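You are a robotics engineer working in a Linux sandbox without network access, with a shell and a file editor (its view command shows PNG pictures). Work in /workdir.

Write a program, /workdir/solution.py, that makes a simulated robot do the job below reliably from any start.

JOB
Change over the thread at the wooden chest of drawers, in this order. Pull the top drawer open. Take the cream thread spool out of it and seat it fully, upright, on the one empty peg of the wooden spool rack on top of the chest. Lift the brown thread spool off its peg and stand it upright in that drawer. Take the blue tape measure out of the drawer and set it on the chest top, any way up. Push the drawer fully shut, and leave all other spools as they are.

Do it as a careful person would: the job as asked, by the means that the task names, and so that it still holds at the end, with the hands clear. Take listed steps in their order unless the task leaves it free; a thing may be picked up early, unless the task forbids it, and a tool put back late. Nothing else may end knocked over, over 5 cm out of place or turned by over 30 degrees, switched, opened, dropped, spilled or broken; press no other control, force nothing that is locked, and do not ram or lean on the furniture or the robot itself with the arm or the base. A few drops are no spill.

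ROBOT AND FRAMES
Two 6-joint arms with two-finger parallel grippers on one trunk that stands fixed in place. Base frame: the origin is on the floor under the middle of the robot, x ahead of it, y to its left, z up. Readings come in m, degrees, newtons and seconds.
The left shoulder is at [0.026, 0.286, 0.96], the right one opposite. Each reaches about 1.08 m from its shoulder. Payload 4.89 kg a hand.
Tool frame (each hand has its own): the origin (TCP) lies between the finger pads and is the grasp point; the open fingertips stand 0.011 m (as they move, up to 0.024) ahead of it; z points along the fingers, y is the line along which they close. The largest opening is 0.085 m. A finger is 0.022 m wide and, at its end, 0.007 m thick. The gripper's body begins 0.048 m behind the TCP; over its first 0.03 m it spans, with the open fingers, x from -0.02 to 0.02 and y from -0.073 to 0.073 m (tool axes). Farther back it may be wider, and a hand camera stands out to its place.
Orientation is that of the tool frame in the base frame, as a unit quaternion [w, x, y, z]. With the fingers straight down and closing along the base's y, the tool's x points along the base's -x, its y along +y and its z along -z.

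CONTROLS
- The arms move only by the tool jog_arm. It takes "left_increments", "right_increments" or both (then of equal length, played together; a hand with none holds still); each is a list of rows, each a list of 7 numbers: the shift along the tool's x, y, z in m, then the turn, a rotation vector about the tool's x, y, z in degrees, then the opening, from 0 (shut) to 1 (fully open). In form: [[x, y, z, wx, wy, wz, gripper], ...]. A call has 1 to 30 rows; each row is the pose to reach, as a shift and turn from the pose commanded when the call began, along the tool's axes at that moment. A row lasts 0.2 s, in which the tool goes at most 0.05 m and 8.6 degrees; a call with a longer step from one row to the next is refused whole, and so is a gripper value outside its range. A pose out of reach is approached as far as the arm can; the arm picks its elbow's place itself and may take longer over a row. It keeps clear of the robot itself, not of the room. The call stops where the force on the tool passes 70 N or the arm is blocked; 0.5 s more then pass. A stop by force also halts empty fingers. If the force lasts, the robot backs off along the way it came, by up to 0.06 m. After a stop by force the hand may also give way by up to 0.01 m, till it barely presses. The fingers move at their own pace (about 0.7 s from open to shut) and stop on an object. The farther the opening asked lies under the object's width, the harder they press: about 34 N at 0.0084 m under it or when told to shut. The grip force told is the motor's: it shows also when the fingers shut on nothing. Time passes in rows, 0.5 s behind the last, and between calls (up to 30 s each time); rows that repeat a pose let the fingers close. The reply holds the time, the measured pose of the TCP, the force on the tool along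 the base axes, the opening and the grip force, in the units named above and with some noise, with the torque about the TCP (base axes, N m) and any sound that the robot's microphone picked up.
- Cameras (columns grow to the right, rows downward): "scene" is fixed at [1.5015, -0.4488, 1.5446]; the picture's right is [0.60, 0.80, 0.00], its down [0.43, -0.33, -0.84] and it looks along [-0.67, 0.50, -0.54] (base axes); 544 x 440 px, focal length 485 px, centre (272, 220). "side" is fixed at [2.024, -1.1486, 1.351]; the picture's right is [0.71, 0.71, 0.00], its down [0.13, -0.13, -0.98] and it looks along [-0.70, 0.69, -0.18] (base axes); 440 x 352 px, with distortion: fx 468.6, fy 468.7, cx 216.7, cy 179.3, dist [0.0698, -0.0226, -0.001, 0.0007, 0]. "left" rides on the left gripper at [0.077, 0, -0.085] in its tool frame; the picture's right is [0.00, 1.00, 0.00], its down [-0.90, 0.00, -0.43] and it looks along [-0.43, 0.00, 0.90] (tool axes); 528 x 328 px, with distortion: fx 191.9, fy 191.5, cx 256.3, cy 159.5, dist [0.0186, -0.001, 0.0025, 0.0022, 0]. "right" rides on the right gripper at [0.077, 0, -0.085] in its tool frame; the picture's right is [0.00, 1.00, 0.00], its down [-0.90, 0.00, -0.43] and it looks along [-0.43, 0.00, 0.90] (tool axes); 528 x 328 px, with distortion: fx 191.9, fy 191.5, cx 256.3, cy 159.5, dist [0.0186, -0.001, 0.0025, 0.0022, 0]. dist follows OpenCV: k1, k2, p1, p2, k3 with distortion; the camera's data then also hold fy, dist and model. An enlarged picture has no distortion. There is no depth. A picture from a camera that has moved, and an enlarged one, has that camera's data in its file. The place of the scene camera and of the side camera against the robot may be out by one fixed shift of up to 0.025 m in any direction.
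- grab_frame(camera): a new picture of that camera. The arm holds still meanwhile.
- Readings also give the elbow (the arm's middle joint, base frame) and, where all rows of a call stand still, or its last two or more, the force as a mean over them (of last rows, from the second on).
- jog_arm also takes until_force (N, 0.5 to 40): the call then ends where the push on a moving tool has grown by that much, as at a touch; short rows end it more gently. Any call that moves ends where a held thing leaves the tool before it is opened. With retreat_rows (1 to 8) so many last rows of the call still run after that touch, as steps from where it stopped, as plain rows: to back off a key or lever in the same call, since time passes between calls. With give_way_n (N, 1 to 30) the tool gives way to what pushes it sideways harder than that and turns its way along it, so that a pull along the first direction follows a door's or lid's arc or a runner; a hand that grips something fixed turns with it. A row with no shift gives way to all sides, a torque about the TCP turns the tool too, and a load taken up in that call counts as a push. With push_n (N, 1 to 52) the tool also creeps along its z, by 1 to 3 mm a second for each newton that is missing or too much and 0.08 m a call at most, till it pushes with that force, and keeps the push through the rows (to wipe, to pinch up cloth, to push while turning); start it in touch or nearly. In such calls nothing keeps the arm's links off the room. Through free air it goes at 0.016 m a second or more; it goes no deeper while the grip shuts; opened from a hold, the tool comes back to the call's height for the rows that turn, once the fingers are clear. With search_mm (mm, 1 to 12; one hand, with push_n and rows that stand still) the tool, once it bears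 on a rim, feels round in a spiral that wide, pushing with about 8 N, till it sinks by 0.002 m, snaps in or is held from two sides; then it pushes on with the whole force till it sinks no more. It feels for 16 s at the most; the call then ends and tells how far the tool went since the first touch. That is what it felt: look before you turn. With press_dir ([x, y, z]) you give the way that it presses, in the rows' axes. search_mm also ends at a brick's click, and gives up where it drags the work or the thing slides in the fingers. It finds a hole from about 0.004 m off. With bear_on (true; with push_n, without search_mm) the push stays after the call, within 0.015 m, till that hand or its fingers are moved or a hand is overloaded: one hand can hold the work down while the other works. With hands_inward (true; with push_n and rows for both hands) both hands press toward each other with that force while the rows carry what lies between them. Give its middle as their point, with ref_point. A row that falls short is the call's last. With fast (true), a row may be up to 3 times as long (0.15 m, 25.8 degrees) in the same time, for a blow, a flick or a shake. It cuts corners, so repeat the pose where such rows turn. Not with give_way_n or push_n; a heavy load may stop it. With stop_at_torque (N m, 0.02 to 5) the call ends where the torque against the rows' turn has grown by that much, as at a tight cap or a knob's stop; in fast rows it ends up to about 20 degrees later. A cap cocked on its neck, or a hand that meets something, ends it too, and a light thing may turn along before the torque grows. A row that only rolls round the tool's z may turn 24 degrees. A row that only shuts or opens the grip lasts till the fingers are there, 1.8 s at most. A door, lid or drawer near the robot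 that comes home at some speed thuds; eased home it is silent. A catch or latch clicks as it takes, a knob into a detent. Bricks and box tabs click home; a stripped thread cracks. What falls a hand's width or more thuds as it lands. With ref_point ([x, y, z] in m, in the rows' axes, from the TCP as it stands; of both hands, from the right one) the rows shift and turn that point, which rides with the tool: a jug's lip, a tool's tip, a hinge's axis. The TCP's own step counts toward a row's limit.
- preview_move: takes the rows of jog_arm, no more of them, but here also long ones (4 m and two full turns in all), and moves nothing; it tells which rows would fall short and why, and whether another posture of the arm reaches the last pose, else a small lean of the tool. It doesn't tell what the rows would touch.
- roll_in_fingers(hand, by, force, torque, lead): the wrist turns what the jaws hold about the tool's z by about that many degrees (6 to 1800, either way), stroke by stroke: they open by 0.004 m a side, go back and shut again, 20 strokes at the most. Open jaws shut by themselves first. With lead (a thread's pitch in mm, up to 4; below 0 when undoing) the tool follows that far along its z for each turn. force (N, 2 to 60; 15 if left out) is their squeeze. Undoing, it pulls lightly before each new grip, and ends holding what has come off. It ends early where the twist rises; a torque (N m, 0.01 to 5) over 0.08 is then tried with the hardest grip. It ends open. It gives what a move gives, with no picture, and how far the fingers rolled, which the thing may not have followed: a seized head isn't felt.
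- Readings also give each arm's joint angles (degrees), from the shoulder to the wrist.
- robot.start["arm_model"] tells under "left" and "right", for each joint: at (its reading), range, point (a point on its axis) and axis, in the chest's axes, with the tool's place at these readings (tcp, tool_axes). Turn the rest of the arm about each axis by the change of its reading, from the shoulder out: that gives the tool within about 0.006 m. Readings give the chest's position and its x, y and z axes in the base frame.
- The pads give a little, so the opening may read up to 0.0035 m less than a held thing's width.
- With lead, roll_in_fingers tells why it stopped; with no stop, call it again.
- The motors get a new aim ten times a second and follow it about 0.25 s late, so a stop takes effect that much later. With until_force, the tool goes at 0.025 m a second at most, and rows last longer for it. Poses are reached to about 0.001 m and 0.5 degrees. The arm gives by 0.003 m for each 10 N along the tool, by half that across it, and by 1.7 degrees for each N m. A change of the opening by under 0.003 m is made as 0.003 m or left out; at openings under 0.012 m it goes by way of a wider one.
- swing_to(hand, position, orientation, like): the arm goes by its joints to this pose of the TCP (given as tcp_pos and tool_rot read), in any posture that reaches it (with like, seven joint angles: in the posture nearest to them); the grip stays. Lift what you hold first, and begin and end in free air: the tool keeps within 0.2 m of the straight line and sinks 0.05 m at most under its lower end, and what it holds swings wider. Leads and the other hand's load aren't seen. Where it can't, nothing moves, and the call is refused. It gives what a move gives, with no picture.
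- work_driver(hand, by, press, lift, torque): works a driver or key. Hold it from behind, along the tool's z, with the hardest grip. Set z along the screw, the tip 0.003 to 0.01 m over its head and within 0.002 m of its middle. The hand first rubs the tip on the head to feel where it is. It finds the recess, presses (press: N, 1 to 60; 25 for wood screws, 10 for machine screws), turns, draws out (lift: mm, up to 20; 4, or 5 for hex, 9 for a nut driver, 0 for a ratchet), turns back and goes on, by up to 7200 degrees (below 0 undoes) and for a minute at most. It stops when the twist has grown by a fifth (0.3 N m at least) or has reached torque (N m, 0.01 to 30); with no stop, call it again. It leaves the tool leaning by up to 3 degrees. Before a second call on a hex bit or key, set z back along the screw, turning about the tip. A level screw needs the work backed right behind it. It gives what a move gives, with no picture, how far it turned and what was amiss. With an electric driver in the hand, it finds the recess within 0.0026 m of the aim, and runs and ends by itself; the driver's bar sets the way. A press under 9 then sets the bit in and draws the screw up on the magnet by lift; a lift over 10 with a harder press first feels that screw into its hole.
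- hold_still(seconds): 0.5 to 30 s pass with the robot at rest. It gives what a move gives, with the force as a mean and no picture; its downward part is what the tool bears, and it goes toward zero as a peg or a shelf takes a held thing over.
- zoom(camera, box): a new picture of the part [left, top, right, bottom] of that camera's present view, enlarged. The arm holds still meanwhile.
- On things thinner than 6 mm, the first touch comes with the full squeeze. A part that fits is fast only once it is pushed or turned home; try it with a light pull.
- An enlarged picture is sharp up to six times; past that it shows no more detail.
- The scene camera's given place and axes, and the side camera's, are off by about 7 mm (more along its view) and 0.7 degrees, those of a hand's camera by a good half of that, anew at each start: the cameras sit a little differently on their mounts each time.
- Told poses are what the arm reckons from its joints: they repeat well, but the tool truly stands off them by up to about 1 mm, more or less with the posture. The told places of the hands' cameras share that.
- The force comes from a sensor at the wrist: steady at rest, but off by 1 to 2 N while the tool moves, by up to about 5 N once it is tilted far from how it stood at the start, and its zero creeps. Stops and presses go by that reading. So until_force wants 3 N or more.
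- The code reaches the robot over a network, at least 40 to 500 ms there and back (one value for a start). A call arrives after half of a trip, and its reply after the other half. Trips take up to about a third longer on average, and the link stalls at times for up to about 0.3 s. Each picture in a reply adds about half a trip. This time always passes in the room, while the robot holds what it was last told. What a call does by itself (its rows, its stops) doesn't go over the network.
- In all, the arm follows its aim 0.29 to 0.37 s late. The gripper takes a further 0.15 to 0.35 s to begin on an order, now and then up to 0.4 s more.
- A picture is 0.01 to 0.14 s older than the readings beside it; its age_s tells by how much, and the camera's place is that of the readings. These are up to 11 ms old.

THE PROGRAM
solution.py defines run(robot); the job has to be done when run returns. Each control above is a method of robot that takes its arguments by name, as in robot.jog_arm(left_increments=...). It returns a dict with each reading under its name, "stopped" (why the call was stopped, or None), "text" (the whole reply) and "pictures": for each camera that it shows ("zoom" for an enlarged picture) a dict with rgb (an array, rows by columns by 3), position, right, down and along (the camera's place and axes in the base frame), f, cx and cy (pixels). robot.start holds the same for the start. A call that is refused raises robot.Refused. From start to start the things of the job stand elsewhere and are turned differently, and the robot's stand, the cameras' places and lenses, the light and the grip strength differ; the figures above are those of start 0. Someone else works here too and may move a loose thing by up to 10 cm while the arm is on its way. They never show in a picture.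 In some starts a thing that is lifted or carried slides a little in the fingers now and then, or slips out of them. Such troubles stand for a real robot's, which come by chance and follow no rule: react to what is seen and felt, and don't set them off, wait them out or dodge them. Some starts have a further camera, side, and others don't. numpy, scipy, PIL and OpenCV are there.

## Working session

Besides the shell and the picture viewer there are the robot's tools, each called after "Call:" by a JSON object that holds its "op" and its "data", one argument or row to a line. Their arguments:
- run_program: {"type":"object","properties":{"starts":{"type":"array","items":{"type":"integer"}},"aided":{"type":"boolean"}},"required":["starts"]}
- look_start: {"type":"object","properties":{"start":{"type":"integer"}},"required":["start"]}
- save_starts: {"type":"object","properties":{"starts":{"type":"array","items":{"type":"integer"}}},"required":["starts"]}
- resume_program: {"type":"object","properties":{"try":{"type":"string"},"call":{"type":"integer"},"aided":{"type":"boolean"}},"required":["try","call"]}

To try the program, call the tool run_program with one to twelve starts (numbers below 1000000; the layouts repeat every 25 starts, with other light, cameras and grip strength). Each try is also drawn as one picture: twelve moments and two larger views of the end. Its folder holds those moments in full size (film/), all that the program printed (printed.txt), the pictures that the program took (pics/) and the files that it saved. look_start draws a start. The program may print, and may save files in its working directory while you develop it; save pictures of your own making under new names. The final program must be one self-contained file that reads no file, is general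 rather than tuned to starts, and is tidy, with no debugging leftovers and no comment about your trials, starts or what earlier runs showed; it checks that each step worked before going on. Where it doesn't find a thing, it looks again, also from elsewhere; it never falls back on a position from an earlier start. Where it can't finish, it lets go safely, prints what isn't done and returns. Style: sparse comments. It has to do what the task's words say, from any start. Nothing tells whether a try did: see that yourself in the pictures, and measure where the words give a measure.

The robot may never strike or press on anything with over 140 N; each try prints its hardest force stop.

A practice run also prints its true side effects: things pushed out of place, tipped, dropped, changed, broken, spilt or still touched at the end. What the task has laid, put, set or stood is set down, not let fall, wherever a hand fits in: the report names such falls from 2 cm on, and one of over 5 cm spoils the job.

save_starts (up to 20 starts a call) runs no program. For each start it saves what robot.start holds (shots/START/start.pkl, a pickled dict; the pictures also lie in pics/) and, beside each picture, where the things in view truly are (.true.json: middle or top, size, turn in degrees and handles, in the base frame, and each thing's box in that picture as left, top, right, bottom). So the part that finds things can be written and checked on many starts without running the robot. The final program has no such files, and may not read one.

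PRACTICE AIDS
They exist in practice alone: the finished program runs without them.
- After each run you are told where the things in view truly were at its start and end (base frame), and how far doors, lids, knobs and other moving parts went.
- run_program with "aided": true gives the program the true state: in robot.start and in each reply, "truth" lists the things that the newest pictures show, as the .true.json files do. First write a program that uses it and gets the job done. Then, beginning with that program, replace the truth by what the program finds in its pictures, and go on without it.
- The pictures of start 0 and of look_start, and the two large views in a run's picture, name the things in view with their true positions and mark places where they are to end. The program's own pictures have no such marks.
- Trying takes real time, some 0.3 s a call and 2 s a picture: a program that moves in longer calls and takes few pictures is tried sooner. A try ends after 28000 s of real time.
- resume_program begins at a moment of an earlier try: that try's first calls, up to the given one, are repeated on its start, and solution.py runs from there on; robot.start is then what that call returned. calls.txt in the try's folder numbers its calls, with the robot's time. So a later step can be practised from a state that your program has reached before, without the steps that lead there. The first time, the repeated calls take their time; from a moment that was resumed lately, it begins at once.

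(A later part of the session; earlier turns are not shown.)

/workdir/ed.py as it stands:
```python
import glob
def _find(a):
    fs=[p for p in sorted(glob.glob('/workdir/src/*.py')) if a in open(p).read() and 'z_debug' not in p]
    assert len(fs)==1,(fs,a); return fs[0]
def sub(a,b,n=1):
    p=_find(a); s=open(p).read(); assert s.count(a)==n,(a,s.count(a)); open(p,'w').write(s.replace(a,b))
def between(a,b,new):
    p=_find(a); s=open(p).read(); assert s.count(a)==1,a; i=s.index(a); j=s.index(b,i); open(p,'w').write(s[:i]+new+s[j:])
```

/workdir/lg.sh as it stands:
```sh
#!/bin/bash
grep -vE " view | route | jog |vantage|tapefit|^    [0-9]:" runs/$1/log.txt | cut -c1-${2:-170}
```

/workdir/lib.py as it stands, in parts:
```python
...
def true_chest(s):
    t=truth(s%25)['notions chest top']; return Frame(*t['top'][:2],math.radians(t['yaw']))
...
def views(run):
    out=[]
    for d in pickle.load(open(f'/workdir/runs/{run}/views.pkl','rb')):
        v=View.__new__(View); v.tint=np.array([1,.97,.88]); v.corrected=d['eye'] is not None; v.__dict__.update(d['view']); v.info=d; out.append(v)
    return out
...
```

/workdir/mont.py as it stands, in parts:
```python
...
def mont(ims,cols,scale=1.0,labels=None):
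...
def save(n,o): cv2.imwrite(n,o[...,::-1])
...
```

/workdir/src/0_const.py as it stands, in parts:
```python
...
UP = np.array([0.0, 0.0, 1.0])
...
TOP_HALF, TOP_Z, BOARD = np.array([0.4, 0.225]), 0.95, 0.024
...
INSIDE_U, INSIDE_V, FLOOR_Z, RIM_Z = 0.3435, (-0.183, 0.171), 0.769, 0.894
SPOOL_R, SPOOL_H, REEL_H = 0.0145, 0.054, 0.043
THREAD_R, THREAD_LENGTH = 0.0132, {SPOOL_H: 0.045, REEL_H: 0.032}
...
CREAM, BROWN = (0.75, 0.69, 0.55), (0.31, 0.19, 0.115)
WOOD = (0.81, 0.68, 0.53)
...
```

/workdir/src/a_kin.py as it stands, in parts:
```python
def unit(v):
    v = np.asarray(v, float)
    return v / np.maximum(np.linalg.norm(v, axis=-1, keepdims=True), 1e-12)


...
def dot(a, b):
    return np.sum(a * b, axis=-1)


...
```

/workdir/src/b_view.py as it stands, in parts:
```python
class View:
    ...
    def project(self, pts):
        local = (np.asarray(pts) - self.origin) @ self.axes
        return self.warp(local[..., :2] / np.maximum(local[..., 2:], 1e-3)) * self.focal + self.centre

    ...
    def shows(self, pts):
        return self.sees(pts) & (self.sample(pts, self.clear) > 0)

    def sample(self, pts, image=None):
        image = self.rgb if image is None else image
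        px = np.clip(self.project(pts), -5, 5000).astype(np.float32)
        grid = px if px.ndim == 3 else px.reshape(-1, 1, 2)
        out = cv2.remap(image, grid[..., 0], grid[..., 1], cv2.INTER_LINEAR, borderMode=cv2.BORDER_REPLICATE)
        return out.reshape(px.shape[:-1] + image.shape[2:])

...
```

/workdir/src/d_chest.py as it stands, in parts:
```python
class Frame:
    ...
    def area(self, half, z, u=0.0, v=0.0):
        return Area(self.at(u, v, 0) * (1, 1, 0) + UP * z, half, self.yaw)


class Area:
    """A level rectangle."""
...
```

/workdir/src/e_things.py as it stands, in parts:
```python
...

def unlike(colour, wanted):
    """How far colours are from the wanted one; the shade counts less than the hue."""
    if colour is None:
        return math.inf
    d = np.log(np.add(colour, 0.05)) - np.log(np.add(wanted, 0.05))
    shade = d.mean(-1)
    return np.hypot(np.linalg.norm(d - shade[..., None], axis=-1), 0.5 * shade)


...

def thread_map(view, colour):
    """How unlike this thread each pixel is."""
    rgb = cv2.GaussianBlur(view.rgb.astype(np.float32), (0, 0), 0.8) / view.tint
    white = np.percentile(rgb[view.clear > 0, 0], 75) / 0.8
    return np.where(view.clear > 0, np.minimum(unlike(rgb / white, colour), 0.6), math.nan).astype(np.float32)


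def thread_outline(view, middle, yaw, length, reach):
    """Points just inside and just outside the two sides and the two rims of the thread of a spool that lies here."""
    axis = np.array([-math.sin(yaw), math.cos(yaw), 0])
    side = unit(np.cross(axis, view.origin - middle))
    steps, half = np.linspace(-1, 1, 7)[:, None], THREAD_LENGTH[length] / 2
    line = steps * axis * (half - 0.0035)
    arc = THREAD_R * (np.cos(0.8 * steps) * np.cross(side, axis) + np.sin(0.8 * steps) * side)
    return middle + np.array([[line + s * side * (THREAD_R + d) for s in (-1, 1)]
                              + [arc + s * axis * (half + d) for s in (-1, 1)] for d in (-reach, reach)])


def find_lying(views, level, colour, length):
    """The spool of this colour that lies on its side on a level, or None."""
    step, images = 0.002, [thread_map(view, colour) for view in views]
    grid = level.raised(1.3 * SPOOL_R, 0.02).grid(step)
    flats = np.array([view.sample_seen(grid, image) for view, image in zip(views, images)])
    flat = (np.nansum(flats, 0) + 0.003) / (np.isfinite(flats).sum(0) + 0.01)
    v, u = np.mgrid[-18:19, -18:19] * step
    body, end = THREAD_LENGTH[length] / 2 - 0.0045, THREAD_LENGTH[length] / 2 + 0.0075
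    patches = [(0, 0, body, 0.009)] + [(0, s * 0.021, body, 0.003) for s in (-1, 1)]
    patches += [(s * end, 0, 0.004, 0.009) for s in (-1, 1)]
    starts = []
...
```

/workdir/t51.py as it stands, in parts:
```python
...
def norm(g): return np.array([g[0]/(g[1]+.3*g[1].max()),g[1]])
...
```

```bash
cd /workdir; for s in 2 4 3; do echo == $s; ./lg.sh 035_start$s 170 | sed -n '/slid 0.3/,$p' | grep -vE "^    T|hidden|calibrated|rack F|survey|knob" | head -48; done
```

```text
== 2
[25 80 156] slid 0.3477
[34 98 208] plan -29.1784 left 55 [0.     0.     0.0165] [-0.5713 -0.0507 -0.8192] False
[37 126 242] again T([0.7987 0.3943 0.769 ],h0.0540,c[0.75 0.69 0.55]) T([0.8003 0.3962 0.769 ],h0.0540,c[0.75 0.69 0.55])
[41 135 255] gripped 0.0272 [ 1. -1.  1.] [-0.0001  0.0003  0.0008]
[42 138 277] bring [-0.1   -0.175  0.95 ] -17.5247 [ 0.7094  0.4096 -0.5736]
[45 157 302] lowered [ 0.     -0.      0.0001] [0.2 1.2 3.5]
[48 161 310] lyingfit 0.0620 [0.7904 0.1981 2.8235] [0.2528 0.1054 0.1919 0.1394]
[48 161 310] placed T([0.7908 0.1987 0.95  ],h0.0290,yaw-195.1,c[0.75 0.69 0.55]) T([0.7904 0.1981 0.95  ],h0.0290,yaw161.8,c[0.75 0.69 0.55])
[48 161 311] plan -9.0978 left 65 [-0.0063  0.      0.0205] [-0.3771 -0.1908 -0.9063] False
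[50 167 320] lyingfit 0.0788 [0.8688 0.1464 3.0011] [0.022  0.1451 0.036  0.0545]
[50 167 320] again T([0.7904 0.1981 0.95  ],h0.0290,yaw161.8,c[0.75 0.69 0.55]) None
[50 167 320] TROUBLE it is no longer where it was 
[66 197 374] lyingfit 0.0243 [0.7024 0.6255 5.7873] [0.0009 0.067  0.0029 0.    ]
[78 227 426] lyingfit 0.1175 [0.8488 0.3097 6.5171] [0.0536 0.0226 0.0532 0.3019]
[78 227 426] TROUBLE the spool was not found 
[94 267 500] lyingfit 0.0313 [0.7337 0.6209 5.9828] [0.0769 0.0003 0.0085 0.0002]
[103 290 537] lyingfit 0.1411 [0.8117 0.1665 4.8568] [0.1901 0.1156 0.0363 0.0679]
[103 290 537] TROUBLE the spool was not found 
[115 319 586] lyingfit -0.0182 [0.2235 0.147  5.084 ] [0.0008 0.0552 0.0008 0.0027]
[125 344 623] lyingfit 0.0724 [0.8472 0.32   4.9454] [0.333  0.0379 0.0251 0.0104]
[125 344 623] TROUBLE the spool was not found 
[141 387 690] lyingfit 0.0034 [0.6953 0.6182 5.7811] [0.0015 0.0393 0.0014 0.0045]
[152 426 740] lyingfit 0.0460 [1.0161 0.242  4.818 ] [0.0011 0.0234 0.0167 0.0023]
[152 426 740] TROUBLE the spool was not found 
[164 456 787] lyingfit -0.0199 [0.5723 0.3101 3.7091] [0.0131 0.0006 0.0009 0.023 ]
[174 481 826] lyingfit 0.1270 [0.8438 0.3102 5.9384] [0.0729 0.0168 0.0204 0.124 ]
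[174 481 826] TROUBLE the spool was not found 
== 4
[25 71 145] slid 0.3451
[34 87 187] plan -11.0627 left 35 [-0.0115  0.      0.0284] [ 0.05   -0.5714 -0.8192] False
[37 106 209] again T([0.539  0.3795 0.769 ],h0.0540,c[0.75 0.69 0.55]) T([0.5378 0.3802 0.769 ],h0.0540,c[0.75 0.69 0.55])
[41 113 221] gripped 0.0292 [ 0.1 -1.1  0.6] [-0.0006 -0.0001 -0.0002]
[42 116 226] bring [-0.2744 -0.1882  0.962 ] -5.1093 [-0.539   0.1962 -0.8192]
[44 122 238] rack again F(0.9620,0.2407,225.07) F(0.9627,0.2401,225.02) [1 2 7 3 8 4 9] 6
[47 131 253] lowered [ 0.0002  0.0002 -0.0002] [ 1.1  2.2 -0.1]
[57 152 283] seated [0.0005 0.0003 0.    ]
[57 152 285] plan -11.0362 left -40 [0.0129 0.     0.0273] [-0.4546  0.4545 -0.766 ] False
[60 162 296] again T([1.0204 0.1489 0.962 ],h0.0540,c[0.25 0.15 0.09]) T([1.0185 0.1509 0.962 ],h0.0540,c[0.25 0.15 0.09])
[63 168 303] gripped 0.0292 [ 1.1  3.  -0.3] [ 0.0002  0.0004 -0.0007]
[64 170 307] bring [ 0.08   -0.3155  0.769 ] 1.9682 [ 0.6209  0.1664 -0.766 ]
[68 183 330] lowered [-0.0002 -0.0001  0.0005] [-0.2 -0.4  0.9]
[71 188 337] placed T([0.564  0.1699 0.769 ],h0.0540,c[0.25 0.15 0.09]) T([0.5642 0.1705 0.769 ],h0.0540,c[0.25 0.15 0.09])
[71 188 348] plan -20.5941 left 40 [0.     0.     0.0165] [ 0.7399  0.1983 -0.6428] False
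[73 201 362] again T([0.5642 0.1705 0.769 ],h0.0540,c[0.25 0.15 0.09]) T([0.5645 0.171  0.769 ],h0.0540,c[0.25 0.15 0.09])
[77 209 370] gripped 0.0292 [-0.6 -2.  -0.7] [-0.0006  0.0004  0.0001]
[78 212 380] bring [-0.09  -0.175  0.95 ] -14.6177 [-0.5567 -0.3214 -0.766 ]
[81 228 400] lowered [-0.0003 -0.0004  0.0006] [ 0.6  1.6 -0.2]
[84 232 406] lyingfit 0.2256 [0.7791 0.1915 2.8794] [0.3618 0.3784 0.3681 0.3661]
[84 232 406] placed T([0.7835 0.1907 0.95  ],h0.0290,yaw-15.0,c[0.25 0.15 0.09]) T([0.7791 0.1915 0.95  ],h0.0290,yaw345.0,c[0.25 0.15 0.09])
[84 232 408] plan -9.6979 left 65 [-0.0063  0.      0.0205] [ 0.3661  0.2112 -0.9063] False
[86 238 416] lyingfit 0.2820 [0.7786 0.193  2.8765] [0.2859 0.3299 0.3734 0.319 ]
[86 238 416] again T([0.7791 0.1915 0.95  ],h0.0290,yaw345.0,c[0.25 0.15 0.09]) T([0.7786 0.193  0.95  ],h0.0290,yaw344.8,c[0.25 0.15 0.09])
[89 245 425] gripped 0.0269 [-0.1 -0.3  0.4] [-0.0002  0.0001  0.0004]
[90 247 429] bring [ 0.08   -0.3155  0.769 ] 0.9119 [ 0.9063 -0.     -0.4226]
[95 261 452] lowered [0.0002 0.0004 0.0018] [-0.4 -2.3  2. ]
[98 266 459] placed T([0.564  0.1699 0.769 ],h0.0540,c[0.25 0.15 0.09]) T([0.5628 0.1694 0.769 ],h0.0540,c[0.25 0.15 0.09])
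[98 266 459] INJECTED flip T([0.5628 0.1694 0.769 ],h0.0540,c[0.25 0.15 0.09])
[98 266 459] TROUBLE injected flip 
[150 333 571] ends T([0.5641 0.1692 0.769 ],h0.0540,c[0.31 0.19 0.12]) T([0.5633 0.1698 0.769 ],h0.0540,c[0.31 0.19 0.12]) -4.8360
[150 333 590] plan -20.5466 left 40 [0.     0.     0.0165] [ 0.7399  0.1983 -0.6428] False
[153 354 607] again T([0.5641 0.1692 0.769 ],h0.0540,c[0.31 0.19 0.12]) T([0.5639 0.1695 0.769 ],h0.0540,c[0.31 0.19 0.12])
[157 362 615] gripped 0.0288 [ 0.1 -1.6  0.2] [-0.     -0.0004  0.0004]
[158 365 627] bring [-0.1   -0.175  0.95 ] -15.6286 [-0.5567 -0.3214 -0.766 ]
[161 384 649] lowered [ 0.      0.0001 -0.0004] [0.2 1.8 0.4]
[164 388 655] lyingfit 0.3125 [0.7882 0.1985 2.8783] [0.3695 0.4184 0.4596 0.4538]
[164 388 655] placed T([0.7906 0.1978 0.95  ],h0.0290,yaw-15.0,c[0.31 0.19 0.12]) T([0.7882 0.1985 0.95  ],h0.0290,yaw344.9,c[0.31 0.19 0.12])
[170 394 666] lyingfit 0.3335 [0.7862 0.2002 2.9007] [0.4196 0.4563 0.4833 0.4387]
[170 394 666] ends T([0.7882 0.1985 0.95  ],h0.0290,yaw344.9,c[0.31 0.19 0.12]) T([0.7862 0.2002 0.95  ],h0.0290,yaw346.2,c[0.31 0.19 0.12]) 9.5669
[170 394 668] plan -9.4042 left 60 [-0.0061  0.      0.021 ] [ 0.4334  0.2494 -0.866 ] False
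[173 403 678] lyingfit 0.3446 [ 0.7872  0.1995 -0.2753] [0.3142 0.2782 0.3364 0.4511]
[173 403 678] again T([0.7882 0.1985 0.95  ],h0.0290,yaw344.9,c[0.31 0.19 0.12]) T([0.7872 0.1995 0.95  ],h0.0290,yaw-15.8,c[0.31 0.19 0.12])
[176 411 686] gripped 0.0271 [-0.1 -0.2  0. ] [-0.0003 -0.0001  0.0001]
[177 413 690] bring [ 0.06   -0.3155  0.769 ] 1.3917 [ 0.866 -0.    -0.5  ]
[182 428 712] lowered [0.0005 0.0004 0.001 ] [ 0.5 -2.2  1.1]
[185 432 717] placed T([0.5781 0.184  0.769 ],h0.0540,c[0.31 0.19 0.12]) T([0.5775 0.1842 0.769 ],h0.0540,c[0.31 0.19 0.12])
[185 432 723] plan 1.6615 left 10 [-0.0027  0.      0.0233] [-0.0933  0.1465 -0.9848] False
== 3
[25 77 150] slid 0.3527
[34 94 198] plan -8.9754 left -5 [0.0012 0.     0.0189] [ 0.0872 -0.     -0.9962] False
[37 119 227] again T([0.6907 0.3692 0.769 ],h0.0540,c[0.75 0.69 0.55]) T([0.6905 0.3697 0.769 ],h0.0540,c[0.75 0.69 0.55])
[41 128 241] gripped 0.0289 [0.3 0.1 0.1] [ 0.0003 -0.0001 -0.0002]
[42 131 247] bring [-0.2745 -0.1884  0.962 ] -4.6379 [-0.0714  0.05   -0.9962]
[44 137 258] rack again F(0.9618,0.2401,225.01) F(0.9610,0.2403,224.98) [5 1 6 2 7 8 3 4 9] 7
[47 147 273] lowered [-0.0002 -0.0001 -0.0005] [-0.6  0.   1.5]
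[56 162 294] seated [-0.0001 -0.0001 -0.    ]
[56 162 296] plan -10.6791 left -35 [0.0115 0.     0.0284] [-0.4054  0.4058 -0.8192] False
[59 173 307] again T([1.0187 0.1504 0.962 ],h0.0540,c[0.31 0.19 0.12]) T([1.0178 0.1501 0.962 ],h0.0540,c[0.31 0.19 0.12])
[62 180 316] gripped 0.0292 [-0.5 -0.1  1.8] [-0.0002  0.0001 -0.0002]
[63 182 321] bring [ 0.06   -0.3155  0.769 ] 1.9263 [ 0.554   0.1485 -0.8192]
[67 195 342] lowered [-0.0003 -0.0002  0.0008] [-0.2  1.2  2.1]
[70 200 349] placed T([0.5782 0.1831 0.769 ],h0.0540,c[0.31 0.19 0.12]) T([0.578  0.1823 0.769 ],h0.0540,c[0.31 0.19 0.12])
[70 200 362] plan -20.7722 left 40 [0.     0.     0.0165] [ 0.7632  0.0664 -0.6428] False
[72 215 375] again T([0.578  0.1823 0.769 ],h0.0540,c[0.31 0.19 0.12]) T([0.5776 0.1823 0.769 ],h0.0540,c[0.31 0.19 0.12])
[76 224 384] gripped 0.0289 [0.  1.7 0.9] [ 0.0001 -0.0006  0.0006]
[77 227 394] bring [-0.1   -0.175  0.95 ] -15.5974 [-0.5567 -0.3214 -0.766 ]
[80 243 417] lowered [-0.0002 -0.0002  0.0002] [ 1.1 -0.4  0.8]
[83 248 424] lyingfit 0.2896 [0.7887 0.1971 2.8865] [0.3618 0.3951 0.4419 0.4555]
[83 248 424] placed T([0.7907 0.197  0.95  ],h0.0290,yaw-15.0,c[0.31 0.19 0.12]) T([0.7887 0.1971 0.95  ],h0.0290,yaw345.4,c[0.31 0.19 0.12])
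[83 248 426] plan -9.2248 left 65 [-0.0063  0.      0.0205] [ 0.3647  0.2136 -0.9063] False
[85 254 436] lyingfit 0.3367 [0.7885 0.199  2.8409] [0.2824 0.3337 0.4352 0.4117]
[85 254 436] again T([0.7887 0.1971 0.95  ],h0.0290,yaw345.4,c[0.31 0.19 0.12]) T([0.7885 0.199  0.95  ],h0.0290,yaw342.8,c[0.31 0.19 0.12])
[88 262 444] gripped 0.0274 [-0.9  1.1  1.4] [0.0003 0.0006 0.0004]
[89 265 449] bring [ 0.12   -0.3155  0.769 ] 1.3570 [ 0.9063 -0.     -0.4226]
[94 280 476] lowered [ 0.0001 -0.0002  0.0027] [0.1 1.4 1.5]
[97 284 484] placed T([0.5358 0.1407 0.769 ],h0.0540,c[0.31 0.19 0.12]) T([0.5354 0.1398 0.769 ],h0.0540,c[0.31 0.19 0.12])
[97 284 498] plan -2.0442 left 10 [-0.0024  0.      0.0188] [ 0.1678  0.0449 -0.9848] False
[99 298 511] again T([0.5354 0.1398 0.769 ],h0.0540,c[0.31 0.19 0.12]) T([0.5346 0.14   0.769 ],h0.0540,c[0.31 0.19 0.12])
[103 306 523] gripped 0.0289 [0.  0.6 1.4] [ 0.0004 -0.0001  0.0002]
[104 309 528] bring [-0.1    -0.3083  0.769 ] 2.1427 [ 0.1504  0.0868 -0.9848]
[108 319 544] lowered [-0.0006  0.0004  0.    ] [-0.1  0.6  1.5]
[111 324 551] placed T([0.6964 0.2912 0.769 ],h0.0540,c[0.31 0.19 0.12]) T([0.6957 0.2915 0.769 ],h0.0540,c[0.31 0.19 0.12])
[111 324 551] INJECTED flip T([0.6957 0.2915 0.769 ],h0.0540,c[0.31 0.19 0.12])
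[111 324 551] TROUBLE injected flip 
[162 399 664] ends T([0.696  0.2913 0.769 ],h0.0540,c[0.31 0.19 0.12]) T([0.6952 0.2917 0.769 ],h0.0540,c[0.31 0.19 0.12]) -2.3755
[167 405 674] ends T([0.696  0.2913 0.769 ],h0.0540,c[0.31 0.19 0.12]) T([0.6955 0.2923 0.769 ],h0.0540,c[0.31 0.19 0.12]) -2.4343
[173 416 689] ends T([0.696  0.2913 0.769 ],h0.0540,c[0.31 0.19 0.12]) T([0.6962 0.2913 0.769 ],h0.0540,c[0.31 0.19 0.12]) -2.2849
[178 421 698] ends T([0.696  0.2913 0.769 ],h0.0540,c[0.31 0.19 0.12]) T([0.6955 0.2909 0.769 ],h0.0540,c[0.31 0.19 0.12]) -4.6407
[178 421 715] plan -25.1238 left -45 [0.     0.     0.0165] [ 0.4058  0.579  -0.7071] False
[181 445 734] again T([0.696  0.2913 0.769 ],h0.0540,c[0.31 0.19 0.12]) T([0.6959 0.2917 0.769 ],h0.0540,c[0.31 0.19 0.12])
[185 454 744] gripped 0.0274 [-1.1  1.4  2.2] [-0.0006  0.0001 -0.0001]
[186 458 755] bring [-0.11  -0.175  0.95 ] -15.1868 [ 0.5     0.5    -0.7071]
[190 479 787] lowered [ 0.      0.0001 -0.0001] [-1.4  1.8  3.4]
[193 483 794] lyingfit 0.3152 [ 0.7984  0.2059 -0.0309] [0.2169 0.2732 0.3361 0.4098]
[193 483 794] placed T([0.7978 0.2041 0.95  ],h0.0290,yaw180.0,c[0.31 0.19 0.12]) T([0.7984 0.2059 0.95  ],h0.0290,yaw178.2,c[0.31 0.19 0.12])
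[199 491 809] lyingfit 0.2801 [0.7964 0.2039 3.1508] [0.428  0.4063 0.4398 0.4335]
```

```bash
cd /workdir; cat mont.py; grep -n " view " runs/035_start2/log.txt | sed -n '20,60p' | tr '\n' ';'; cat > t74.py <<'EOF'
from lib import *
V=views('035_start2')
p=np.array([0.791,0.199,0.963])
ims=[]
for i,v in enumerate(V):
    if i>=28 and v.shows(p[None])[0] and v.focal[0]>200:
        c=v.project(p); r=int(0.06*v.focal[0]/np.linalg.norm(p-v.origin))
        im=cv2.getRectSubPix(v.rgb.astype(np.uint8),(2*r,2*r),(float(c[0]),float(c[1])))
        im=cv2.resize(im,(260,260),interpolation=cv2.INTER_CUBIC); cv2.putText(im,str(i),(3,14),0,0.5,(255,0,0),1)
        ims.append(im)
print(len(ims))
ims=ims[:15]
while len(ims)%5: ims.append(np.zeros_like(ims[0]))
save(np.vstack([np.hstack(ims[i:i+5]) for i in range(0,len(ims),5)]),'v/a.png')
EOF
python3 t74.py
```

```text
import pickle,numpy as np,cv2,sys
def mont(ims,cols,scale=1.0,labels=None):
    ims=[cv2.resize(i,None,fx=scale,fy=scale,interpolation=cv2.INTER_AREA if scale<1 else cv2.INTER_CUBIC) for i in ims]
    h=max(i.shape[0] for i in ims);w=max(i.shape[1] for i in ims)
    rows=(len(ims)+cols-1)//cols
    o=np.zeros((rows*h,cols*w,3),np.uint8)
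    for k,i in enumerate(ims):
        r,c=divmod(k,cols)
        o[r*h:r*h+i.shape[0],c*w:c*w+i.shape[1]]=i
        if labels: cv2.putText(o,str(labels[k]),(c*w+4,r*h+18),0,0.6,(255,255,0),2)
    return o
def save(n,o): cv2.imwrite(n,o[...,::-1])
if __name__=='__main__':
    S=[pickle.load(open(f'shots/{s}/start.pkl','rb')) for s in range(25)]
    for c in ['scene','left','right']:
        save(f'v/m_{c}.png',mont([s['pictures'][c]['rgb'] for s in S],5,0.72,list(range(25))))
113:[54 176 334]  view 19 501;117:[56 180 339]  view 20 192;118:[57 180 342]  view 21 500;132:[59 186 348]  view 22 331;133:[60 186 350]  view 23 333;138:[62 190 355]  view 24 233;139:[63 190 357]  view 25 354;144:[65 197 364]  view 26 289;145:[66 197 366]  view 27 290;159:[68 213 391]  view 28 233;160:[69 213 393]  view 29 307;165:[71 217 398]  view 30 370;166:[72 217 399]  view 31 359;171:[74 222 406]  view 32 280;172:[75 222 407]  view 33 357;177:[77 227 414]  view 34 399;178:[78 227 416]  view 35 209;186:[80 241 439]  view 36 192;187:[81 241 441]  view 37 496;191:[83 245 446]  view 38 192;192:[84 245 449]  view 39 504;206:[86 250 457]  view 40 332;207:[87 250 459]  view 41 325;213:[90 260 471]  view 42 322;214:[91 260 472]  view 43 330;219:[93 267 481]  view 44 261;220:[94 267 483]  view 45 378;234:[96 282 514]  view 46 233;235:[97 282 516]  view 47 305;240:[99 286 522]  view 48 368;241:[100 286 524]  view 49 361;246:[102 290 529]  view 50 258;247:[103 290 530]  view 51 206;255:[105 302 549]  view 52 192;256:[106 302 551]  view 53 494;260:[108 307 555]  view 54 192;261:[109 307 558]  view 55 432;275:[111 312 565]  view 56 276;276:[112 312 566]  view 57 390;281:[114 319 575]  view 58 327;282:[115 319 576]  view 59 329;27Traceback (most recent call last):
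  File "/workdir/t74.py", line 14, in <module>
    save(np.vstack([np.hstack(ims[i:i+5]) for i in range(0,len(ims),5)]),'v/a.png')
    ~~~~^^^^^^^^^^^^^^^^^^^^^^^^^^^^^^^^^^^^^^^^^^^^^^^^^^^^^^^^^^^^^^^^^^^^^^^^^^^
  File "/workdir/mont.py", line 12, in save
    def save(n,o): cv2.imwrite(n,o[...,::-1])
                                 ~^^^^^^^^^^
TypeError: string indices must be integers, not 'tuple'
```

```bash
cd /workdir; cat > t74.py <<'EOF'
from lib import *
V=views('035_start2')
p=np.array([0.791,0.199,0.963])
ims=[];L=[]
for i,v in enumerate(V):
    if i>=15 and v.shows(p[None])[0] and v.focal[0]>200:
        c=v.project(p); r=int(0.06*v.focal[0]/np.linalg.norm(p-v.origin))
        im=cv2.getRectSubPix(v.rgb.astype(np.uint8),(2*r,2*r),(float(c[0]),float(c[1])))
        ims.append(cv2.resize(im,(260,260),interpolation=cv2.INTER_CUBIC)); L.append(i)
print(L)
save('v/a.png',mont(ims[:15],5,1.0,L))
EOF
python3 t74.py
```

```text
[16, 17, 19, 21, 28, 29, 30, 37, 39, 46, 47, 48, 50, 51, 53, 55, 60, 61, 62, 63, 69, 76, 77, 78, 83, 85, 90, 91, 92, 94, 95]
```

View /workdir/v/a.png

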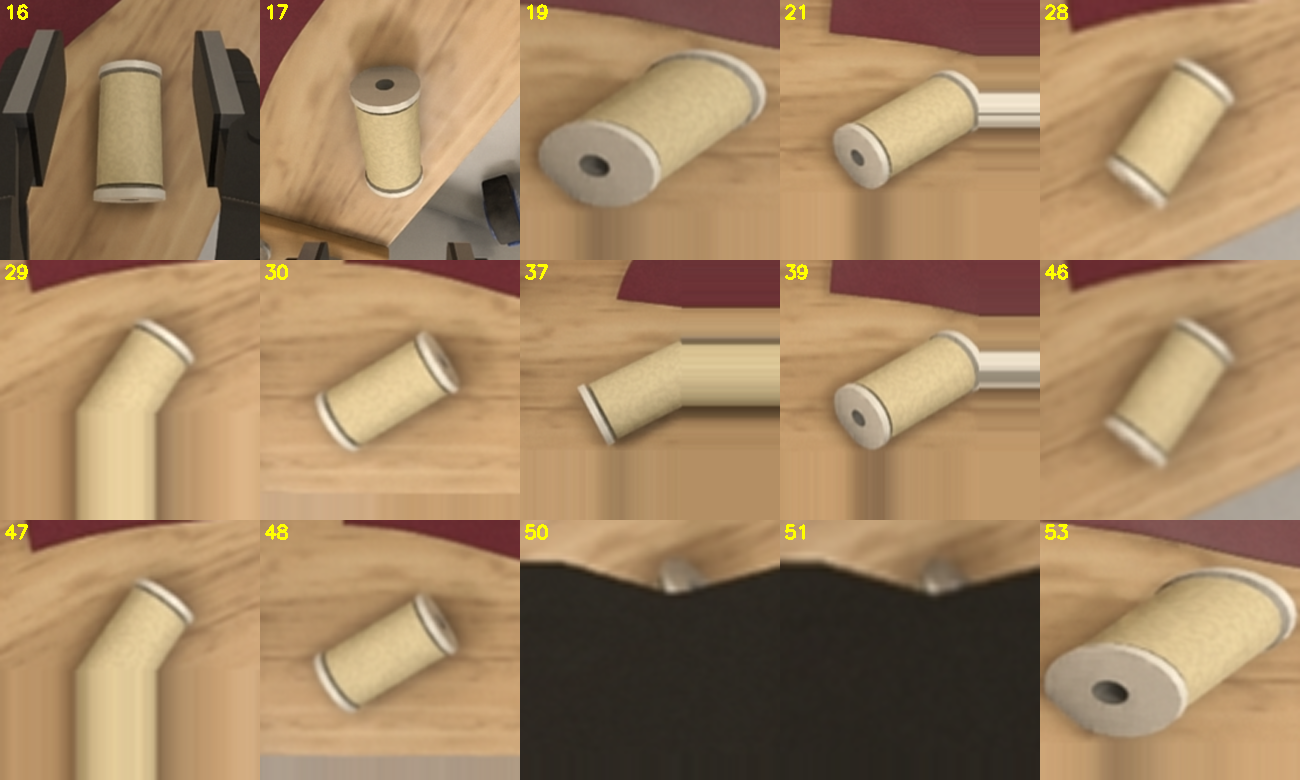

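```bash
cd /workdir; cat > t75.py <<'EOF'
from lib import *
V=views('035_start2')
p=np.array([0.7904,0.1981,0.9645]); yaw=math.radians(161.8)
ax=np.array([-math.sin(yaw),math.cos(yaw),0]); ac=np.cross(ax,UP)
ims=[];L=[]
for i in (16,17,19,28,30,46,48,53):
    v=V[i]
    rgb=cv2.GaussianBlur(v.rgb.astype(np.float32),(0,0),0.8)/v.tint
    white=np.percentile(rgb[v.clear>0,0],75)/0.8
    t=unit((v.origin-p)-ax*dot(v.origin-p,ax)); sd=np.cross(t,ax)
    th=[p+THREAD_R*(t*math.cos(a)+sd*math.sin(a))+ax*d for a in(-1,0,1) for d in (-.01,0,.01)]
    wd=[p+sd*s*0.019+ax*d for s in(-1,1) for d in (-.01,0,.01)]
    m=thread_map(v,CREAM)
    print(i,v.tint.round(2),'thread',(v.sample(np.array(th),rgb.astype(np.float32))/white).reshape(3,3,3).mean(1).round(2).tolist(),v.sample(np.array(th),m).reshape(3,3).mean(1).round(2),'wood',(v.sample(np.array(wd),rgb.astype(np.float32))/white).reshape(2,3,3).mean(1).round(2).tolist(),v.sample(np.array(wd),m).reshape(2,3).mean(1).round(2))
    ims.append(np.repeat((np.nan_to_num(m,nan=0.6)/0.4*255).clip(0,255).astype(np.uint8)[...,None],3,2)); L.append(i)
save('v/a.png',mont(ims,3,0.8,L))
EOF
python3 t75.py; grep -c lyingfit runs/0*/log.txt | grep -v ":0" | tr '\n' ' '
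```

```text
16 [0.94 0.9  0.82] thread [[0.8, 0.74, 0.59], [0.9, 0.83, 0.68], [0.74, 0.67, 0.5]] [0.03 0.09 0.05] wood [[0.72, 0.59, 0.46], [0.61, 0.48, 0.34]] [0.11 0.23]
17 [0.94 0.9  0.82] thread [[0.74, 0.68, 0.54], [0.89, 0.82, 0.68], [0.79, 0.72, 0.56]] [0.02 0.09 0.03] wood [[0.83, 0.72, 0.63], [0.73, 0.62, 0.51]] [0.07 0.06]
19 [0.94 0.9  0.82] thread [[0.82, 0.75, 0.62], [0.94, 0.88, 0.73], [0.78, 0.71, 0.56]] [0.06 0.12 0.03] wood [[0.78, 0.65, 0.51], [0.71, 0.59, 0.44]] [0.09 0.14]
28 [0.98 0.94 0.86] thread [[0.87, 0.81, 0.67], [0.98, 0.91, 0.76], [0.76, 0.68, 0.53]] [0.08 0.14 0.04] wood [[0.72, 0.6, 0.47], [0.64, 0.52, 0.39]] [0.09 0.17]
30 [0.98 0.94 0.86] thread [[0.83, 0.77, 0.63], [0.94, 0.87, 0.72], [0.77, 0.7, 0.55]] [0.06 0.12 0.03] wood [[0.71, 0.59, 0.46], [0.7, 0.58, 0.45]] [0.1  0.12]
46 [0.92 0.89 0.82] thread [[0.88, 0.8, 0.66], [0.97, 0.9, 0.74], [0.77, 0.69, 0.54]] [0.08 0.13 0.04] wood [[0.72, 0.6, 0.47], [0.64, 0.51, 0.38]] [0.1  0.19]
48 [0.92 0.89 0.82] thread [[0.83, 0.76, 0.62], [0.94, 0.87, 0.71], [0.77, 0.69, 0.54]] [0.05 0.11 0.04] wood [[0.71, 0.58, 0.45], [0.7, 0.58, 0.44]] [0.11 0.13]
53 [0.92 0.89 0.82] thread [[0.86, 0.79, 0.66], [0.94, 0.87, 0.72], [0.75, 0.67, 0.52]] [0.08 0.12 0.05] wood [[0.78, 0.64, 0.49], [0.72, 0.59, 0.44]] [0.1  0.14]
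runs/012_start11/log.txt:2 runs/012_start19/log.txt:6 runs/012_start7/log.txt:2 runs/013_start21/log.txt:8 runs/015_start16/log.txt:2 runs/015_start8/log.txt:2 runs/016_start20/log.txt:11 runs/019_start25/log.txt:18 runs/019_start30/log.txt:12 runs/020_start26/log.txt:5 runs/020_start31/log.txt:4 runs/021_start26/log.txt:5 runs/021_start30/log.txt:13 runs/021_start31/log.txt:9 runs/022_start25/log.txt:15 runs/022_start26/log.txt:1 runs/022_start30/log.txt:6 runs/022_start31/log.txt:11 runs/024_start31/log.txt:6 runs/030_start136/log.txt:6 runs/031_start145/log.txt:6 runs/034_start8/log.txt:6 runs/035_start2/log.txt:12 runs/035_start3/log.txt:5 runs/035_start4/log.txt:5 
```

View /workdir/v/a.png

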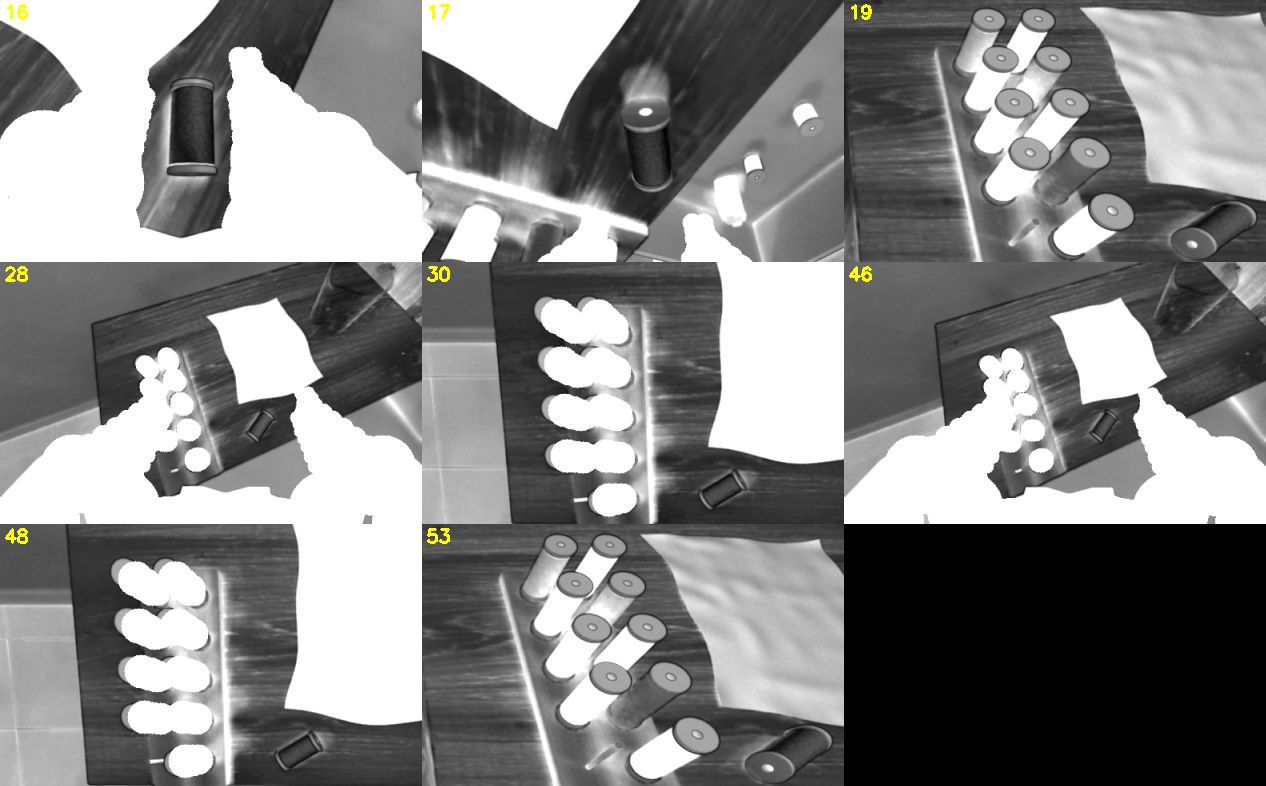

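```bash
cd /workdir; cat > e16.py <<'EOF'
from ed import *
sub('def unlike(colour, wanted):','def unlike(colour, wanted, hue_weight=1.0):')
sub('return np.hypot(np.linalg.norm(d - shade[..., None], axis=-1), 0.5 * shade)','return np.hypot(hue_weight * np.linalg.norm(d - shade[..., None], axis=-1), 0.5 * shade)')
between('def thread_map(view, colour):','def thread_outline','''def thread_map(view, colour, on_wood):
    """How unlike this thread each pixel is; thread that resembles the wood under it is told by its hue."""
    rgb = cv2.GaussianBlur(view.rgb.astype(np.float32), (0, 0), 0.8) / view.tint
    white = np.percentile(rgb[view.clear > 0, 0], 75) / 0.8
    unlikeness = unlike(rgb / white, colour, 3.0 if on_wood and unlike(WOOD, colour) < 0.15 else 1.0)
    return np.where(view.clear > 0, np.minimum(unlikeness, 0.6), math.nan).astype(np.float32)


''')
sub('[thread_map(view, colour) for view in views]','[thread_map(view, colour, level.z > RIM_Z) for view in views]')
EOF
python3 e16.py; cat > t76.py <<'EOF'
from lib import *
import lib
V=views('035_start2')
def dbg2(*a): print('   ',*a)
lib.dbg=dbg2
p=np.array([0.7904,0.1981,0.95]); top=true_chest(2).area(TOP_HALF,TOP_Z)
for i in (16,17,19,28,30,46,48,53):
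    r=find_lying([V[i]],Area(p,0.06),CREAM,SPOOL_H); print(i,r and (r.foot,math.degrees(r.yaw)%180))
for a,b in ((28,36),(46,52),(60,68),(76,82),(90,98)):
    r=find_lying(V[a:b],top,CREAM,SPOOL_H); print(a,r and (r.foot,math.degrees(r.yaw)%180))
ims=[np.repeat((np.nan_to_num(thread_map(V[i],CREAM,True),nan=0.6)/0.6*255).clip(0,255).astype(np.uint8)[...,None],3,2) for i in (16,17,19,28,30,53)]
save('v/a.png',mont(ims,3,0.8))
EOF
python3 t76.py; for s in 5 11; do ./lg.sh 035_start$s 170 | sed -n '/seated/,$p' | grep -vE "hidden|calibrated|rack F|survey|knob" | head -12; done
```

```text
    lyingfit 0.17065897751793013 [ 0.7899  0.1998 -0.2486] [0.2516 0.4717 0.4426 0.3994]
16 (array([0.7899, 0.1998, 0.95  ]), 165.75495042500756)
    lyingfit 0.07501652079549326 [0.8674 0.1437 3.018 ] [0.0412 0.0977 0.057  0.0568]
17 (array([0.8674, 0.1437, 0.95  ]), 172.92076798498067)
    lyingfit 0.1250270507898309 [0.7871 0.1876 0.2802] [0.1156 0.1069 0.2548 0.0911]
19 (array([0.7871, 0.1876, 0.95  ]), 16.051805837619174)
    lyingfit 0.0605078564284168 [0.7902 0.2001 2.8753] [0.3334 0.1086 0.3329 0.2849]
28 (array([0.7902, 0.2001, 0.95  ]), 164.74490893030853)
    lyingfit 0.08688801733873067 [ 0.7899  0.1998 -0.2377] [0.1829 0.2848 0.3968 0.3757]
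30 (array([0.7899, 0.1998, 0.95  ]), 166.37873676069233)
    lyingfit 0.11153708182236141 [ 0.7902  0.1998 -0.2442] [0.1688 0.3389 0.2795 0.3252]
46 (array([0.7902, 0.1998, 0.95  ]), 166.00810235868698)
    lyingfit 0.14154949332213107 [ 0.7901  0.2007 -0.2551] [0.232  0.3133 0.3832 0.3715]
48 (array([0.7901, 0.2007, 0.95  ]), 165.38157267983422)
    lyingfit 0.13523578514101928 [0.7919 0.1923 0.1078] [0.1065 0.0966 0.279  0.0902]
53 (array([0.7919, 0.1923, 0.95  ]), 6.179170777113956)
    lyingfit 0.08984883324825022 [ 0.9555  0.2253 -1.682 ] [0.0186 0.0213 0.0412 0.065 ]
28 None
    lyingfit 0.11228824599728282 [ 0.9512  0.2245 -1.5476] [0.0344 0.1404 0.0996 0.0022]
46 None
    lyingfit 0.13413398861598874 [ 0.7906  0.1996 -0.2589] [0.2581 0.2928 0.3111 0.2982]
60 (array([0.7906, 0.1996, 0.95  ]), 165.1650282656235)
    lyingfit 0.10783574857084638 [ 0.7908  0.1996 -0.2508] [0.1482 0.2946 0.3258 0.328 ]
76 (array([0.7908, 0.1996, 0.95  ]), 165.62997277736866)
    lyingfit 0.09732256143932577 [ 1.0264  0.1518 -1.588 ] [0.0448 0.1609 0.0527 0.0373]
90 None
[75 174 314] seated [0.0006 0.0007 0.    ]
[75 174 319] plan -11.0003 left -15 [0.0052 0.     0.0313] [ 0.2123 -0.1481 -0.9659] False
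[79 190 335] again T([0.7744 0.3136 0.962 ],h0.0540,c[0.31 0.19 0.13]) T([0.7732 0.3142 0.962 ],h0.0540,c[0.31 0.19 0.13])
[82 196 342] gripped 0.0288 [-0.2 -0.3  0. ] [0.0002 0.0003 0.0008]
[83 198 345] bring [-0.24   -0.2705  0.769 ] -2.2143 [-0.183   0.183  -0.9659]
[88 212 367] lowered [ 0.0002 -0.0001  0.0006] [ 0.7 -0.2  1.3]
[91 217 373] placed T([0.7594 0.0252 0.769 ],h0.0540,c[0.31 0.19 0.13]) T([0.7597 0.0249 0.769 ],h0.0540,c[0.31 0.19 0.13])
[91 217 387] TROUBLE it is out of the hands' reach 
    T([ 1.1005 -0.1056  0.769 ],h0.0430,c[0.17 0.32 0.33])
    T([ 1.2008 -0.1061  0.769 ],h0.0427,c[0.51 0.33 0.38])
    T([ 0.8005 -0.1045  0.769 ],h0.0421,c[0.55 0.4  0.31])
    T([ 0.9006 -0.1047  0.769 ],h0.0427,c[0.31 0.25 0.37])
[74 223 382] seated [-0.0004  0.      0.    ]
[74 223 385] plan -12.3902 left 10 [-0.0024  0.      0.0188] [-0.1419 -0.1001 -0.9848] False
[78 239 401] again T([0.7738 0.3138 0.962 ],h0.0540,c[0.28 0.18 0.11]) T([0.7729 0.3137 0.962 ],h0.0540,c[0.28 0.18 0.11])
[81 247 409] gripped 0.0288 [-0.2  0.7  0.1] [ 0.      0.0001 -0.0004]
[82 250 414] bring [-0.298  -0.4555  0.769 ] -6.3043 [-0.1504 -0.0868 -0.9848]
[86 262 434] lowered [0.0002 0.0004 0.0003] [0.6 0.7 0.2]
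[89 267 441] placed T([ 0.7002 -0.1617  0.769 ],h0.0540,c[0.28 0.18 0.11]) T([ 0.7004 -0.1609  0.769 ],h0.0540,c[0.28 0.18 0.11])
[89 267 452] TROUBLE it is out of the hands' reach 
    T([ 0.6998 -0.1606  0.769 ],h0.0551,c[0.35 0.24 0.17])
    T([ 0.7994 -0.1041  0.769 ],h0.0438,c[0.51 0.33 0.25])
    T([ 0.8991 -0.1045  0.769 ],h0.0442,c[0.36 0.33 0.39])
    T([ 0.9995 -0.1043  0.769 ],h0.0429,c[0.6  0.51 0.21])
```

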